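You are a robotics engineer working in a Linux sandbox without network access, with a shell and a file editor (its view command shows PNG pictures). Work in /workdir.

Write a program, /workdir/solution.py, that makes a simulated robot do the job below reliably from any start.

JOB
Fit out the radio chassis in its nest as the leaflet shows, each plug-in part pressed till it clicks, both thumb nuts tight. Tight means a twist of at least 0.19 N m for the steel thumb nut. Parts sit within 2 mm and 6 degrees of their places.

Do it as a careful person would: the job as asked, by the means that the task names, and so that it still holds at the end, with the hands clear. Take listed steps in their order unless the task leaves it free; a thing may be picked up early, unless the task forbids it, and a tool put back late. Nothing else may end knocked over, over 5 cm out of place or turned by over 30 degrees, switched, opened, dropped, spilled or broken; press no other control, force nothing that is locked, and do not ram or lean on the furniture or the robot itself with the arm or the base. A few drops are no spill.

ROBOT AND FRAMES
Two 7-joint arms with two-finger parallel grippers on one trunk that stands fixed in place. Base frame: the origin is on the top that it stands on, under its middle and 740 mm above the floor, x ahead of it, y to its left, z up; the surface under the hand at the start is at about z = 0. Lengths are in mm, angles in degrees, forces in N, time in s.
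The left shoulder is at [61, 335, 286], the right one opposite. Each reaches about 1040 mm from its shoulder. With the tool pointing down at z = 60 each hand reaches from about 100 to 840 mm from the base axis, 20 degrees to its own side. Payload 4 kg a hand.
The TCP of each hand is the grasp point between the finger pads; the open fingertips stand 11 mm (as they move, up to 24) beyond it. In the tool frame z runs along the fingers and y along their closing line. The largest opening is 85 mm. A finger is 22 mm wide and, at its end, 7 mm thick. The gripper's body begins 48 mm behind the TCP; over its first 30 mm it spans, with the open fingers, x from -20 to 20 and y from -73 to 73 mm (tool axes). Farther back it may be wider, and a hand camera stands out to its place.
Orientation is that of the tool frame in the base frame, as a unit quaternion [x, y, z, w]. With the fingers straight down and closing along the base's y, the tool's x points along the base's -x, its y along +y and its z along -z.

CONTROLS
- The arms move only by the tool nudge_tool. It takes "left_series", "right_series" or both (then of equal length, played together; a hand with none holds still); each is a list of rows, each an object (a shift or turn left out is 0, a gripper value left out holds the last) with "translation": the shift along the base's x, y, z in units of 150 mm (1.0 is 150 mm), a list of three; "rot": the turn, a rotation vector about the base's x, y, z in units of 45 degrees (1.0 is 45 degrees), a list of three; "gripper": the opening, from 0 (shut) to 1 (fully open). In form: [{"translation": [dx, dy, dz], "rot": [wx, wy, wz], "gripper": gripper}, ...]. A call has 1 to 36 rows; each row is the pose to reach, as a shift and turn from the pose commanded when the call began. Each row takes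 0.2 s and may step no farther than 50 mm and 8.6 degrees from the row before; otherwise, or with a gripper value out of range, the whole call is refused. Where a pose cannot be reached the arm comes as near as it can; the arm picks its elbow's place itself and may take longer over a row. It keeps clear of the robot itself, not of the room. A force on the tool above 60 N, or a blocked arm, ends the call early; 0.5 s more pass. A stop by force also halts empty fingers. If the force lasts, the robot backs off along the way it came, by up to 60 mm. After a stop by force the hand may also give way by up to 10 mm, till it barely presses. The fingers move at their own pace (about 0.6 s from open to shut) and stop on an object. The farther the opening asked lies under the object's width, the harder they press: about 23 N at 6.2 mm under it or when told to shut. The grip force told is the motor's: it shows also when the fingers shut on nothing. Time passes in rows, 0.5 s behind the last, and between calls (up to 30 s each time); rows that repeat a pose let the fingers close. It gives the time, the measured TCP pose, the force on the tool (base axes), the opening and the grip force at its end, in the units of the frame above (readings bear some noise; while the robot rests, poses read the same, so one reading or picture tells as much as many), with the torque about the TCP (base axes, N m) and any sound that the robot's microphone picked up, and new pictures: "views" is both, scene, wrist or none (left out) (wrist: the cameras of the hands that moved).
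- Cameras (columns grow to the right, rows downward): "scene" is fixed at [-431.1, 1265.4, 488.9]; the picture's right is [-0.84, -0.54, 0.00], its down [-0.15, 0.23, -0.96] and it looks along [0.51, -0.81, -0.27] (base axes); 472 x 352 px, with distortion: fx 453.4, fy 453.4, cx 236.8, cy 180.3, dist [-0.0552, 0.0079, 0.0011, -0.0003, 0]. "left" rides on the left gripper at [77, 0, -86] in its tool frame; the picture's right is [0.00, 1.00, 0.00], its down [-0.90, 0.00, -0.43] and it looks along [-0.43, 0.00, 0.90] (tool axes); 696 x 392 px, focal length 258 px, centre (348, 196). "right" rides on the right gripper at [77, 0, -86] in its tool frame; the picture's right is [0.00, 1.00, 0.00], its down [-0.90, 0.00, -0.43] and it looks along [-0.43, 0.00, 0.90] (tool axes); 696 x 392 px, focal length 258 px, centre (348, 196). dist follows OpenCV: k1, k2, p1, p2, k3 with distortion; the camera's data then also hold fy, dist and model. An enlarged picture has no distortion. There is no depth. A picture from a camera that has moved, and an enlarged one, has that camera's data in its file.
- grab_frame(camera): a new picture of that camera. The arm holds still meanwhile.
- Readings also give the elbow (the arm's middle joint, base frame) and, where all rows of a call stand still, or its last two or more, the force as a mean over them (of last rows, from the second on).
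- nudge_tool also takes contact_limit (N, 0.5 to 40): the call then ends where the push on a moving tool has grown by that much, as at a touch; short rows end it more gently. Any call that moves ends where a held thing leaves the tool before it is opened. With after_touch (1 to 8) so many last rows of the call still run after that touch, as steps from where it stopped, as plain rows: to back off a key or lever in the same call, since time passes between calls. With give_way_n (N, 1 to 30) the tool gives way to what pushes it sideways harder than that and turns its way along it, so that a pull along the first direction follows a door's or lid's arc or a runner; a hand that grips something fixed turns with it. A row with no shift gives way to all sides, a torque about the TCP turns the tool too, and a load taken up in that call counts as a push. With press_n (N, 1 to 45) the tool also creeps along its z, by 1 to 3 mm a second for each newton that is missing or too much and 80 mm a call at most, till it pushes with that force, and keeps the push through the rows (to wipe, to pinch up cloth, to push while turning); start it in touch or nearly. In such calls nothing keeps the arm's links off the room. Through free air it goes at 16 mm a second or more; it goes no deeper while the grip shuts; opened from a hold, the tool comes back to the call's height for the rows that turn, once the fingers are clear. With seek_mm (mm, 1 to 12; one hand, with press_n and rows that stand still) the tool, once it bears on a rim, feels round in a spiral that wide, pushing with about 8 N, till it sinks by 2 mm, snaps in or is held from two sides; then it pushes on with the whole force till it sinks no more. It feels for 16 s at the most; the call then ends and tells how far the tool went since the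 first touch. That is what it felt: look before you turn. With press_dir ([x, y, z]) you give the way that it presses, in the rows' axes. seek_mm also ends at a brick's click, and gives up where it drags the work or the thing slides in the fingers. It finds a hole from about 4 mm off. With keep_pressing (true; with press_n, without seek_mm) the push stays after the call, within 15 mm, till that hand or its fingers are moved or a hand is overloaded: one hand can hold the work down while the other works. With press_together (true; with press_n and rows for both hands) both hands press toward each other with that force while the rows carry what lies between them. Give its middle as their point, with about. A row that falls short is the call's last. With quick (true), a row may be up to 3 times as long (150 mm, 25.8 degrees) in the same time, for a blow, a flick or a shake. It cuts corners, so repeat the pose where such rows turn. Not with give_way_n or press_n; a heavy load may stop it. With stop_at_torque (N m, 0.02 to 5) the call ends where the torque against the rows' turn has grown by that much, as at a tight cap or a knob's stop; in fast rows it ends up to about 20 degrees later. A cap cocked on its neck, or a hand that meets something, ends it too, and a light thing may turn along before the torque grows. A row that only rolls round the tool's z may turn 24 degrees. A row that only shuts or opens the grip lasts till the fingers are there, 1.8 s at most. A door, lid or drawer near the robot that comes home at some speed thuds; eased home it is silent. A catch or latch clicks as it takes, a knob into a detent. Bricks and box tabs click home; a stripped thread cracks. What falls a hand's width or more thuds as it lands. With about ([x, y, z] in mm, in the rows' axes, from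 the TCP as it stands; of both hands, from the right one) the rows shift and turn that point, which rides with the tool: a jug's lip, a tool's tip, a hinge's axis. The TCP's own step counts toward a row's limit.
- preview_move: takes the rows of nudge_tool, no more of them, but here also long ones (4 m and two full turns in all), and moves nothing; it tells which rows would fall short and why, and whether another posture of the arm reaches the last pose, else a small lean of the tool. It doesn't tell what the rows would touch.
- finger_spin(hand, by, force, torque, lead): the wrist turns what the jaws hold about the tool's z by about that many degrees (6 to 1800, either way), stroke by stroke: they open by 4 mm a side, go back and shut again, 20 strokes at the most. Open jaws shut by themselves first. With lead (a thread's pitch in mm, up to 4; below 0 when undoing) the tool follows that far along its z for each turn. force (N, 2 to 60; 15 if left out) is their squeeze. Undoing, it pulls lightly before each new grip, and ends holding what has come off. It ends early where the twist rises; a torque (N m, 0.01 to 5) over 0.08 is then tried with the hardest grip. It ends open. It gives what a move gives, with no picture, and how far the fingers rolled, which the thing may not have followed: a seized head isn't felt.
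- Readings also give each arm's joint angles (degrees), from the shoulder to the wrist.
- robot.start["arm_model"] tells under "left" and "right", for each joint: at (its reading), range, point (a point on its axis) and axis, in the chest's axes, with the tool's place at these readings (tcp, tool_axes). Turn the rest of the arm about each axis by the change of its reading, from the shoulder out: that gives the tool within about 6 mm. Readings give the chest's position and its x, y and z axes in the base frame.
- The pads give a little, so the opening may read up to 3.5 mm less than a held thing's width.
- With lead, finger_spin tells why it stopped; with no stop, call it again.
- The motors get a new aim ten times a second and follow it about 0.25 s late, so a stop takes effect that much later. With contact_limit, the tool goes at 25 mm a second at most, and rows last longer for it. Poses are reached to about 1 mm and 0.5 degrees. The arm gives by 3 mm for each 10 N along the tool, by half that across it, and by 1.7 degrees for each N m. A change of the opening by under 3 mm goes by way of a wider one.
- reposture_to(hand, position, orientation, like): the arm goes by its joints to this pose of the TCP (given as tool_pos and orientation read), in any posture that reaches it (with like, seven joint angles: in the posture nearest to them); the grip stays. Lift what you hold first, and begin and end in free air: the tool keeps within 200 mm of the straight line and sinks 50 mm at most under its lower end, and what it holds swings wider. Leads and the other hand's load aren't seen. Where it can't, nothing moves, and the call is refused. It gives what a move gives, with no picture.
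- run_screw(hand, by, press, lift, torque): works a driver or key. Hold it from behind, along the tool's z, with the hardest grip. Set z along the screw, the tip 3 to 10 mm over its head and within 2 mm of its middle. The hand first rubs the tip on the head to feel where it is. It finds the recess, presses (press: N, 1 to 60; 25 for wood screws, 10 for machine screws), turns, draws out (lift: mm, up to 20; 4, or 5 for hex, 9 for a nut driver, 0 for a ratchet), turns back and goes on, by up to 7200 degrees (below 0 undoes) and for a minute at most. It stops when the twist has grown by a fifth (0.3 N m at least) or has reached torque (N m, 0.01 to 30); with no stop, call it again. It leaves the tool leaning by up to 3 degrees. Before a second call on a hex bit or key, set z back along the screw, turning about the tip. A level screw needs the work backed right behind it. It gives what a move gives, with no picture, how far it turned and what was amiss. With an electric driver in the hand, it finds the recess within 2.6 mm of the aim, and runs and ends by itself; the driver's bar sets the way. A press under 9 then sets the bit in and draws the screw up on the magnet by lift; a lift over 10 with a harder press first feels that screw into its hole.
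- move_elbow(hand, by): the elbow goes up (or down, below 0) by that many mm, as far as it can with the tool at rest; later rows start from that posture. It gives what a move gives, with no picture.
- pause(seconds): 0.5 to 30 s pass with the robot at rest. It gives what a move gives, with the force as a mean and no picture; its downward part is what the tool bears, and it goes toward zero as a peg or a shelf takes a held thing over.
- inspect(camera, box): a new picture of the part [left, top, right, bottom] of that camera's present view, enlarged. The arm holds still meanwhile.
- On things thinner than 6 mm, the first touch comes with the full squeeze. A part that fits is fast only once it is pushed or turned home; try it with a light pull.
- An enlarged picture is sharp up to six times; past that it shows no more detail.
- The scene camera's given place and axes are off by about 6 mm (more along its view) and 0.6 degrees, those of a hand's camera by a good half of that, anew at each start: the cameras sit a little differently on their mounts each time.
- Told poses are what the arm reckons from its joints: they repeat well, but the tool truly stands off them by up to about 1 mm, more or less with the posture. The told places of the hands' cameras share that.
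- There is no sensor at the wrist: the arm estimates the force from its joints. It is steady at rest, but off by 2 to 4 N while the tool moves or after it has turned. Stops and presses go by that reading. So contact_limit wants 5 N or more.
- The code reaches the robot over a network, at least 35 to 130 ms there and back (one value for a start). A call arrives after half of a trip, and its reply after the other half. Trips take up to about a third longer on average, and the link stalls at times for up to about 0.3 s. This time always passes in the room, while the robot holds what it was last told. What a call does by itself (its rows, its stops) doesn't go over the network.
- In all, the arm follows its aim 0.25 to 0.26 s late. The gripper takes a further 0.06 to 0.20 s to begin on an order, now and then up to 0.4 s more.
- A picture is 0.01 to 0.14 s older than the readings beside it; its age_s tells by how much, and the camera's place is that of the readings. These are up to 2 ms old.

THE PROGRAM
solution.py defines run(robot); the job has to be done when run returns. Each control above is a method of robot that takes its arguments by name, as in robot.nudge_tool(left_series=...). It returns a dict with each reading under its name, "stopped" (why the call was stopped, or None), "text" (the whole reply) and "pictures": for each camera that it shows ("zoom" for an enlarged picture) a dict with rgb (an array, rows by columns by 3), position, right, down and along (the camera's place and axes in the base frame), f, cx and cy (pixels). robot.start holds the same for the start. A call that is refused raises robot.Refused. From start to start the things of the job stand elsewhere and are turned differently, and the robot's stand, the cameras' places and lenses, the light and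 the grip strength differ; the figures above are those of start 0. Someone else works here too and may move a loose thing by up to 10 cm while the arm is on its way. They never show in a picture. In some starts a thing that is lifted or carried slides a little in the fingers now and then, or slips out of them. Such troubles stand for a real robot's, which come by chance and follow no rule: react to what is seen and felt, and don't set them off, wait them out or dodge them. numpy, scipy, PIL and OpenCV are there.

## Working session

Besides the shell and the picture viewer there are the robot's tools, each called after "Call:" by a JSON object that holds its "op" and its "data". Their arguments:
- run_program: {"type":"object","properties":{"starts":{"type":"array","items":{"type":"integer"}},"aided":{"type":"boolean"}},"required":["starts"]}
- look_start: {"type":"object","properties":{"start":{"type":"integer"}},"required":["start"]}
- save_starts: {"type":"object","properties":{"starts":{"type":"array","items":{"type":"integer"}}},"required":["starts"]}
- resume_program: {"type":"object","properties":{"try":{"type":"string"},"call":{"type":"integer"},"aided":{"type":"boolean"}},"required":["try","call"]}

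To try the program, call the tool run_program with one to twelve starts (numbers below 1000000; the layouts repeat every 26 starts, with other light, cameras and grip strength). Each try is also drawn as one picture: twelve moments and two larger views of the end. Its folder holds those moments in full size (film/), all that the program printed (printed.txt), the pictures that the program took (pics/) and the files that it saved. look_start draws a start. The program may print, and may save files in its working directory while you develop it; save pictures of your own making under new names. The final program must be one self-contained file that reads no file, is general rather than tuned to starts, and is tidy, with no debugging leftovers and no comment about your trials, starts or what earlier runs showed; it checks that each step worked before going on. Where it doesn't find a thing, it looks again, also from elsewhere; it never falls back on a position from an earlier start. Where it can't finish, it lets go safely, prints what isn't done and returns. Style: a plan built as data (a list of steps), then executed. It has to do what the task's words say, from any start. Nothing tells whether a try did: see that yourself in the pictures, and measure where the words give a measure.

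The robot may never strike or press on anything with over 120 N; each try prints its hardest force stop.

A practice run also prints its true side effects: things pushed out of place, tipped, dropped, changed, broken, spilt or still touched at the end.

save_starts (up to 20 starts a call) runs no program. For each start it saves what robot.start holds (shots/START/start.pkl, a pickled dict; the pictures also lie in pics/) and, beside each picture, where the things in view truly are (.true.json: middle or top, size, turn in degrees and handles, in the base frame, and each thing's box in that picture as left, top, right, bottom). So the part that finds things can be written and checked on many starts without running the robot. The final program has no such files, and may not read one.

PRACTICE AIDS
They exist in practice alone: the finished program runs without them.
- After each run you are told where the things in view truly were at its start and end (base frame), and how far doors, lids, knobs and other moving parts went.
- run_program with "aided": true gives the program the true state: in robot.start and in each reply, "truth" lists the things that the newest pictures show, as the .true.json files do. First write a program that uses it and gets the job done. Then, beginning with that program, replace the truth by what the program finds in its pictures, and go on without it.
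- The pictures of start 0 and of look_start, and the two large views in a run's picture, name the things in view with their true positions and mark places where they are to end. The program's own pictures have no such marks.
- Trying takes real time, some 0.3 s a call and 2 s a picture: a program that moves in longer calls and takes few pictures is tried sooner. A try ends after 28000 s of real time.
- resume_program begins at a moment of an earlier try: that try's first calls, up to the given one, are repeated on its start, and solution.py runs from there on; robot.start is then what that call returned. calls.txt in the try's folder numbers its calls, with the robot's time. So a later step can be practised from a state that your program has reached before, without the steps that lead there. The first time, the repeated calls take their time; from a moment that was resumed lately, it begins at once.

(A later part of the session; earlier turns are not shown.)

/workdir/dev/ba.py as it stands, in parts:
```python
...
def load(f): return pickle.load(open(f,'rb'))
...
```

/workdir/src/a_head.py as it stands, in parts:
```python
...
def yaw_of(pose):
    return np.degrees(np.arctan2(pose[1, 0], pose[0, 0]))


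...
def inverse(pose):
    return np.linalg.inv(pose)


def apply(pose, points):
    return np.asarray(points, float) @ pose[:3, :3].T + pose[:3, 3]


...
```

View /workdir/pics/m.png

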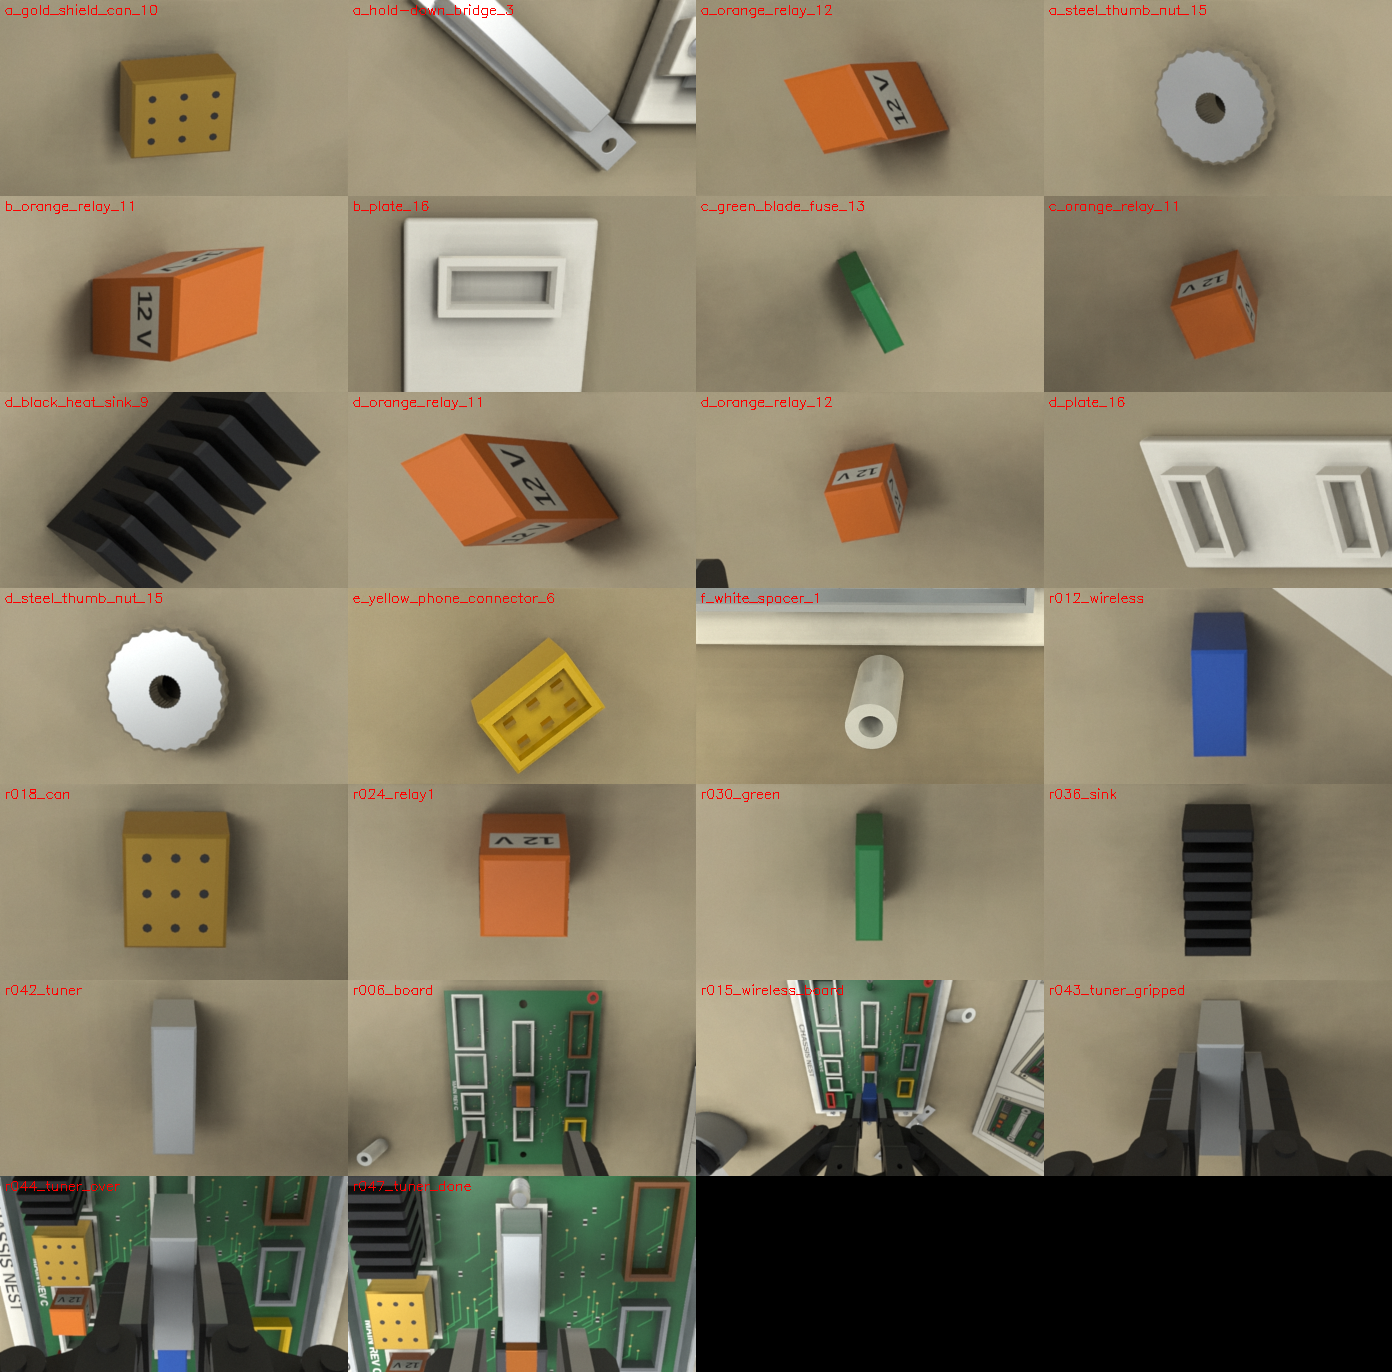

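View /workdir/pics/m2.png

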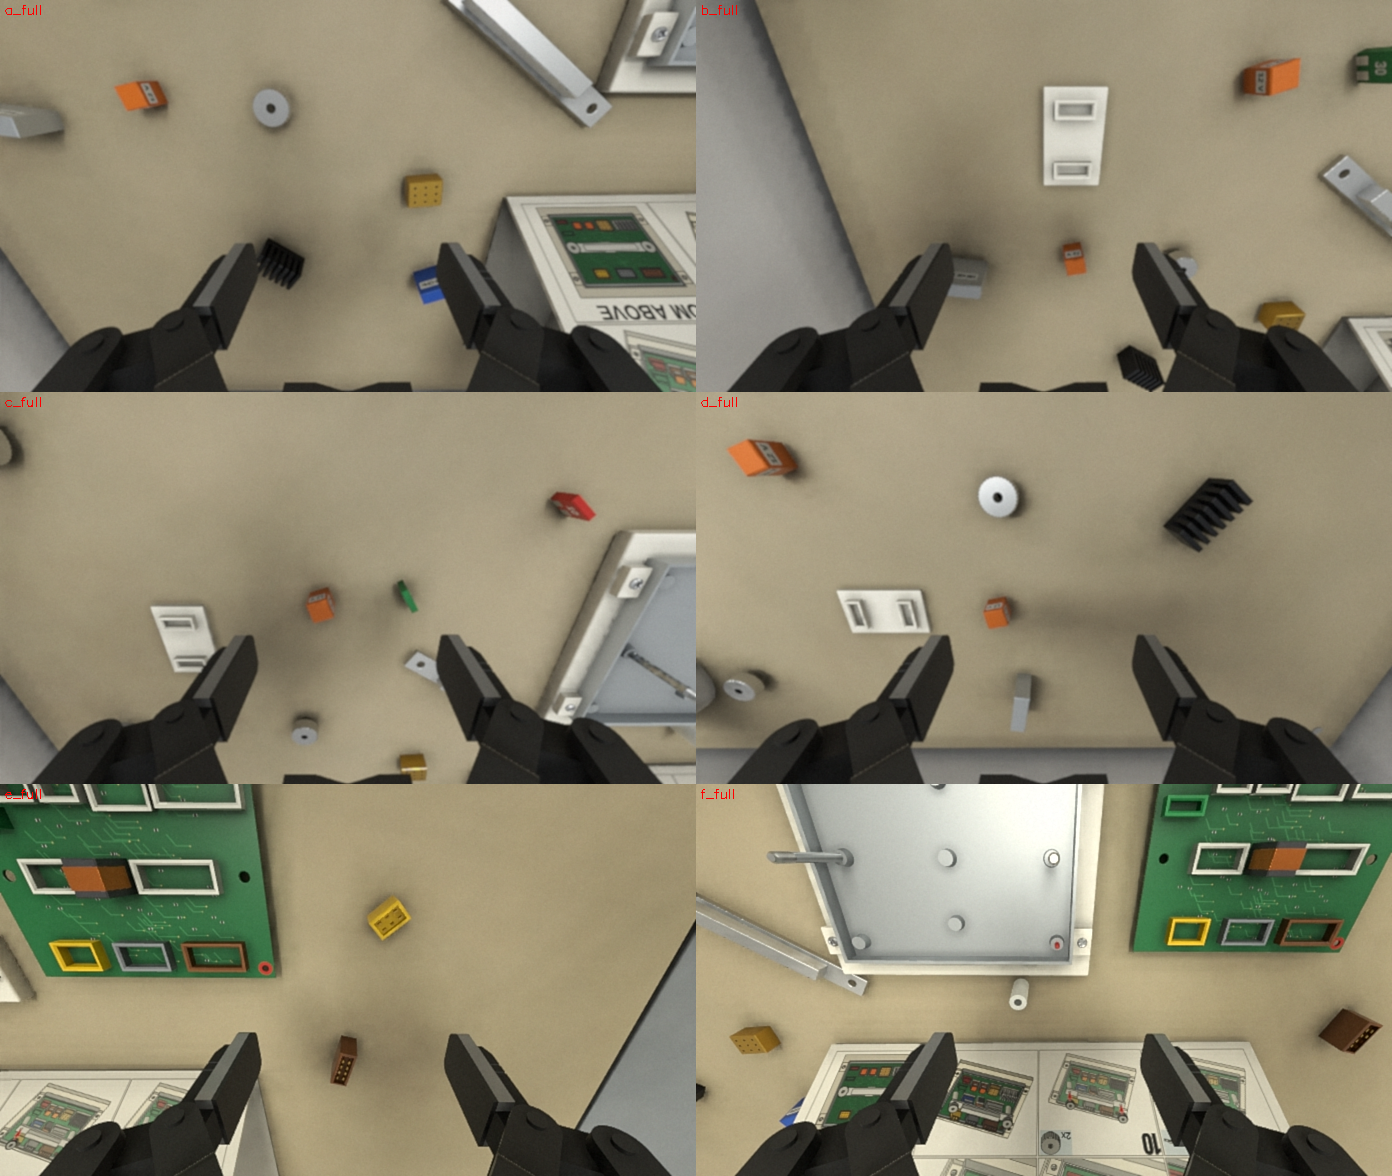

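```bash
cd /workdir/dev; cat > k1.py <<'E'
from ba import *
SGN={'left':np.array([-1,1,1,1,1,1,1.]),'right':np.array([1,1,-1,1,-1,1,-1.])}
SH={'left':np.array([60,330,285.]),'right':np.array([60,-330,285.])}
L1,L2,L3=420.8,314.3,309.5
def fk(h,j):
    q=np.array(j)*SGN[h]+[0,0,0,0,0,0,180]
    a=Rotation.from_euler('ZYZ',q[:3],degrees=True);b=a*Rotation.from_euler('YZ',q[3:5],degrees=True);c=b*Rotation.from_euler('YZ',q[5:],degrees=True)
    e=SH[h]+a.apply(Z*L1);w=e+b.apply(Z*L2);return e,w,w+c.apply(Z*L3)
for s in range(0,26,2):
    st=load(f'../shots/{s}/start.pkl')
    print(s,st['chest position'],*[(fk(h,st[h+'_joint angles'])[2]-st[h+'_tool_pos'],fk(h,st[h+'_joint angles'])[0]-st[h+'_elbow'],np.round(st[h+'_joint angles']).astype(int)) for h in('left','right')])
for f in sorted(glob.glob('../runs/007_start1/r0*.pkl'))[::4]:
    st=load(f)['last'];h='right';print(f[-22:],fk(h,st[h+'_joint angles'])[2]-st[h+'_tool_pos'],np.round(st[h+'_joint angles']))
print(st['text']); print(load('../shots/0/start.pkl').keys()); print(load('../shots/0/start.pkl')['pictures']['left'].keys())
B=load('benches.pkl')
for s in range(26): print(s,B[s][:2,3],round(yaw_of(B[s]),1),apply(B[s],(-60,0,0)),apply(inverse(B[s]),[[60,330,0],[60,-330,0]])[:,:2].ravel())
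E
python3 k1.py; python3 -c "import os; print(os.cpu_count())"
```

```text
0 [-0.2, -0.1, 285.8] (array([-10.82,  -1.88,   4.12]), array([-6.81, -6.81,  1.39]), array([  14,   26,   56,   73,  -21,   92, -142])) (array([ 0.92, -0.57, -0.7 ]), array([-3.77,  4.53, -0.58]), array([ 45,  18,   0,  74,   0,  88, 135]))
2 [-0.0, 0.2, 285.7] (array([-9.39,  1.01,  3.24]), array([-7.05, -4.58,  1.35]), array([  25,   22,   48,   88,  -16,   78, -156])) (array([ 1.79, -0.16, -0.55]), array([-3.65,  4.31, -0.65]), array([ 42,  19,  -3,  86,   1,  76, 135]))
4 [-0.0, -0.1, 285.8] (array([ 1.18,  0.91, -1.25]), array([-2.94, -4.48, -1.21]), array([ 38,  30,  -3,  54,   1,  96, 139])) (array([-5.88,  1.7 ,  0.25]), array([-1.38,  6.91, -0.48]), array([ -12,   11,   28,   85,   -5,   86, -140]))
6 [-0.1, -0.1, 285.8] (array([-12.16,  -1.1 ,   4.98]), array([-8.99, -5.66,  2.2 ]), array([  25,   29,   64,   77,  -26,   89, -144])) (array([ 1.51, -0.11, -1.03]), array([-3.45,  3.95, -1.13]), array([ 42,  19,  -4,  81,   1,  80, 134]))
8 [-0.0, -0.3, 285.7] (array([-2.49, 15.02, -8.95]), array([-6.15, 10.57, -4.42]), array([131, -41,  88,  98,  41,  85, 133])) (array([ 3.2 ,  0.26, -2.5 ]), array([-0.64,  5.91, -2.07]), array([ 25,  27, -16,  79,   7,  75, 139]))
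10 [0.1, 0.0, 285.8] (array([ 2.59, -0.17, -2.22]), array([-2.5 , -4.87, -1.3 ]), array([ 35,  31, -12,  53,   6,  96, 136])) (array([-10.26,   0.8 ,   2.14]), array([-6.55,  6.01,  0.1 ]), array([  13,   18,   50,   87,  -14,   81, -143]))
12 [0.0, 0.1, 285.6] (array([ 3.41, -0.47, -1.25]), array([-1.14, -5.43, -1.43]), array([ 27,  13, -16,  84,   3,  84, 137])) (array([14.02, -0.46, -6.79]), array([11.4 ,  4.92, -4.04]), array([-42,  28, -78,  81,  28,  92, 147]))
14 [-0.1, 0.1, 285.8] (array([ 1.37,  1.82, -0.9 ]), array([-4.12, -3.36, -0.2 ]), array([ 45,  36,   0,  43,   0, 101, 135])) (array([-8.54,  2.27,  2.29]), array([-3.34,  7.59,  1.01]), array([  -2,   19,   42,   79,  -13,   87, -136]))
16 [-0.1, 0.2, 285.9] (array([ 1.48,  0.92, -1.07]), array([-2.5 , -4.16, -1.05]), array([ 34,  43,  -5,  44,   4,  92, 142])) (array([-4.11,  1.51, -0.08]), array([ 0.02,  6.09, -0.09]), array([ -20,   13,   22,   84,   -5,   84, -138]))
18 [0.0, -0.0, 285.8] (array([-5.49, -0.1 , -0.37]), array([-2.16, -5.77, -0.38]), array([  -3,    9,   25,   90,   -4,   82, -151])) (array([ 0.66, -0.78, -0.82]), array([-3.8 ,  3.19, -0.6 ]), array([ 53,  27,   2,  62,  -1,  91, 128]))
20 [0.0, -0.1, 285.8] (array([-6.67,  1.2 ,  1.14]), array([-4.76, -5.27, -0.21]), array([  15,   15,   32,   85,   -8,   82, -163])) (array([ 1.59,  0.16, -1.09]), array([-3.09,  4.61, -0.57]), array([ 41,  18,  -4,  81,   1,  81, 135]))
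22 [0.0, -0.1, 285.9] (array([ 7.5 ,  0.69, -2.15]), array([ 5.38, -4.96, -1.72]), array([-14,   8, -35,  94,   5,  79, 158])) (array([ 8.08,  1.25, -3.23]), array([ 4.2 ,  6.53, -2.47]), array([ -4,  17, -39,  80,  11,  87, 145]))
24 [0.0, -0.0, 285.7] (array([-2.68, 11.93, -9.11]), array([-6.18,  9.06, -5.2 ]), array([119, -44,  72,  96,  42,  98, 133])) (array([ 3.96,  0.54, -2.32]), array([-0.5 ,  6.47, -1.85]), array([ 21,  22, -17,  77,   6,  81, 142]))
07_start1/r001_cal.pkl [ 1.48 -1.05 -0.4 ] [  66.   39.    2.   76.   -1.   65. -135.]
/007_start1/r005_s.pkl [ 0.89 -0.   -0.89] [64. 42. -1. 82.  1. 57.  5.]
rt1/r009_boardover.pkl [ 0.87  0.37 -1.16] [58. 37. -6. 95. -3. 39. 30.]
3_wireless_gripped.pkl [ 0.41 -0.63 -1.44] [29. 51. -2. 79.  2. 50. 81.]
r017_wireless_done.pkl [ 1.35 -0.12 -0.65] [62. 38. -2. 89.  1. 52. 26.]
rt1/r021_can_board.pkl [ 1.09 -0.61 -0.82] [70. 44.  1. 84. -1. 53. 21.]
025_relay1_gripped.pkl [ 1.02 -0.51 -0.56] [ 43.  29.  -0. 140.  -1.  10. -24.]
1/r029_relay1_done.pkl [ 1.86 -0.61 -1.23] [67. 39. -2. 90.  1. 52. 20.]
1/r033_green_board.pkl [ 1.5  -0.53 -0.65] [63. 36. -2. 99.  2. 45. 26.]
/r037_sink_gripped.pkl [-0.36 -1.47 -0.86] [18. 44.  1. 97. -1. 39. 35.]
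rt1/r041_sink_done.pkl [ 1.49 -0.21 -0.92] [70. 46. -2. 73.  2. 60. 17.]
1/r045_tuner_board.pkl [ 1.13 -0.09 -0.55] [65. 47. -1. 74.  1. 59. 23.]
t: 291.4
left_tool_pos: [250.3, 639.6, 359.8]
left_orientation: [0.0, 1.0, 0.001, 0.001]
left_contact_force: [0.5, -1.4, 0.7]
left_mean force: [0.49, -1.61, 0.59]
left_ft_torque: [0.4, -0.08, -0.05]
left_grip_width: 85.1
left_grip_force: 0.1
left_joint angles: [-56.0, 6.8, 3.0, 89.5, -0.4, 83.6, -120.9]
left_elbow: [83.0, 373.9, 703.9]
right_tool_pos: [293.1, 196.0, 98.2]
right_orientation: [0.71, 0.704, -0.003, 0.003]
right_contact_force: [-0.2, 1.1, -1.5]
right_mean force: [-0.27, 1.36, -1.56]
right_ft_torque: [-0.04, -0.04, 0.07]
right_grip_width: 13.3
right_grip_force: 22.9
right_joint angles: [65.4, 47.3, -1.3, 74.0, 1.3, 59.1, 22.6]
right_elbow: [193.9, -51.1, 570.9]
chest position: [0.1, 0.0, 285.7]
chest axes: [[1.0, 0.0, 0.0], [0.0, 1.0, 0.0], [0.0, 0.0, 1.0]]
dict_keys(['stopped', 'text', 't', 'left_tool_pos', 'left_orientation', 'left_contact_force', 'left_ft_torque', 'left_grip_width', 'left_grip_force', 'left_joint angles', 'left_elbow', 'right_tool_pos', 'right_orientation', 'right_contact_force', 'right_ft_torque', 'right_grip_width', 'right_grip_force', 'right_joint angles', 'right_elbow', 'chest position', 'chest axes', 'pictures', 'arm_model'])
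dict_keys(['position', 'right', 'down', 'along', 'f', 'cx', 'cy', 'age_s', 'rgb'])
0 [350. 150.] 0.0 [290. 150.   0.] [-290.  180. -290. -480.]
1 [360. 160.] 0.0 [300. 160.   0.] [-300.  170. -300. -490.]
2 [340. 130.] 0.0 [280. 130.   0.] [-280.  200. -280. -460.]
3 [290. 100.] 0.0 [230. 100.   0.] [-230.  230. -230. -430.]
4 [ 240. -150.] 0.0 [ 180. -150.    0.] [-180.  480. -180. -180.]
5 [280. 120.] 0.0 [220. 120.   0.] [-220.  210. -220. -450.]
6 [340. 150.] 0.0 [280. 150.   0.] [-280.  180. -280. -480.]
7 [350. 170.] 0.0 [290. 170.   0.] [-290.  160. -290. -500.]
8 [350. 150.] 0.0 [290. 150.   0.] [-290.  180. -290. -480.]
9 [ 250. -150.] 0.0 [ 190. -150.    0.] [-190.  480. -190. -180.]
10 [240.  20.] 0.0 [180.  20.   0.] [-180.  310. -180. -350.]
11 [353.89 147.33] -1.5 [293.91 148.9    0.  ] [-298.57  174.91 -281.3  -484.86]
12 [260. -40.] 0.0 [200. -40.   0.] [-200.  370. -200. -290.]
13 [340. 160.] 0.0 [280. 160.   0.] [-280.  170. -280. -490.]
14 [ 264.14 -212.13] 45.0 [ 221.72 -254.56    0.  ] [ 238.99  527.7  -227.7    61.01]
15 [350. 160.] 0.0 [290. 160.   0.] [-290.  170. -290. -490.]
16 [ 341.92 -134.35] 45.0 [ 299.5  -176.78    0.  ] [ 128.99  527.7  -337.7    61.01]
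17 [340. 160.] 0.0 [280. 160.   0.] [-280.  170. -280. -490.]
18 [340. 170.] 0.0 [280. 170.   0.] [-280.  160. -280. -500.]
19 [346.3  142.57] 1.5 [286.32 141.     0.  ] [-281.3   194.86 -298.57 -464.91]
20 [350. 160.] 0.0 [290. 160.   0.] [-290.  170. -290. -490.]
21 [240.  70.] 0.0 [180.  70.   0.] [-180.  260. -180. -400.]
22 [300. 110.] 0.0 [240. 110.   0.] [-240.  220. -240. -440.]
23 [283.13 119.17] -1.5 [223.15 120.74   0.  ] [-228.57  204.91 -211.3  -454.86]
24 [350. 150.] 0.0 [290. 150.   0.] [-290.  180. -290. -480.]
25 [240. -30.] 0.0 [180. -30.   0.] [-180.  360. -180. -300.]
2
```

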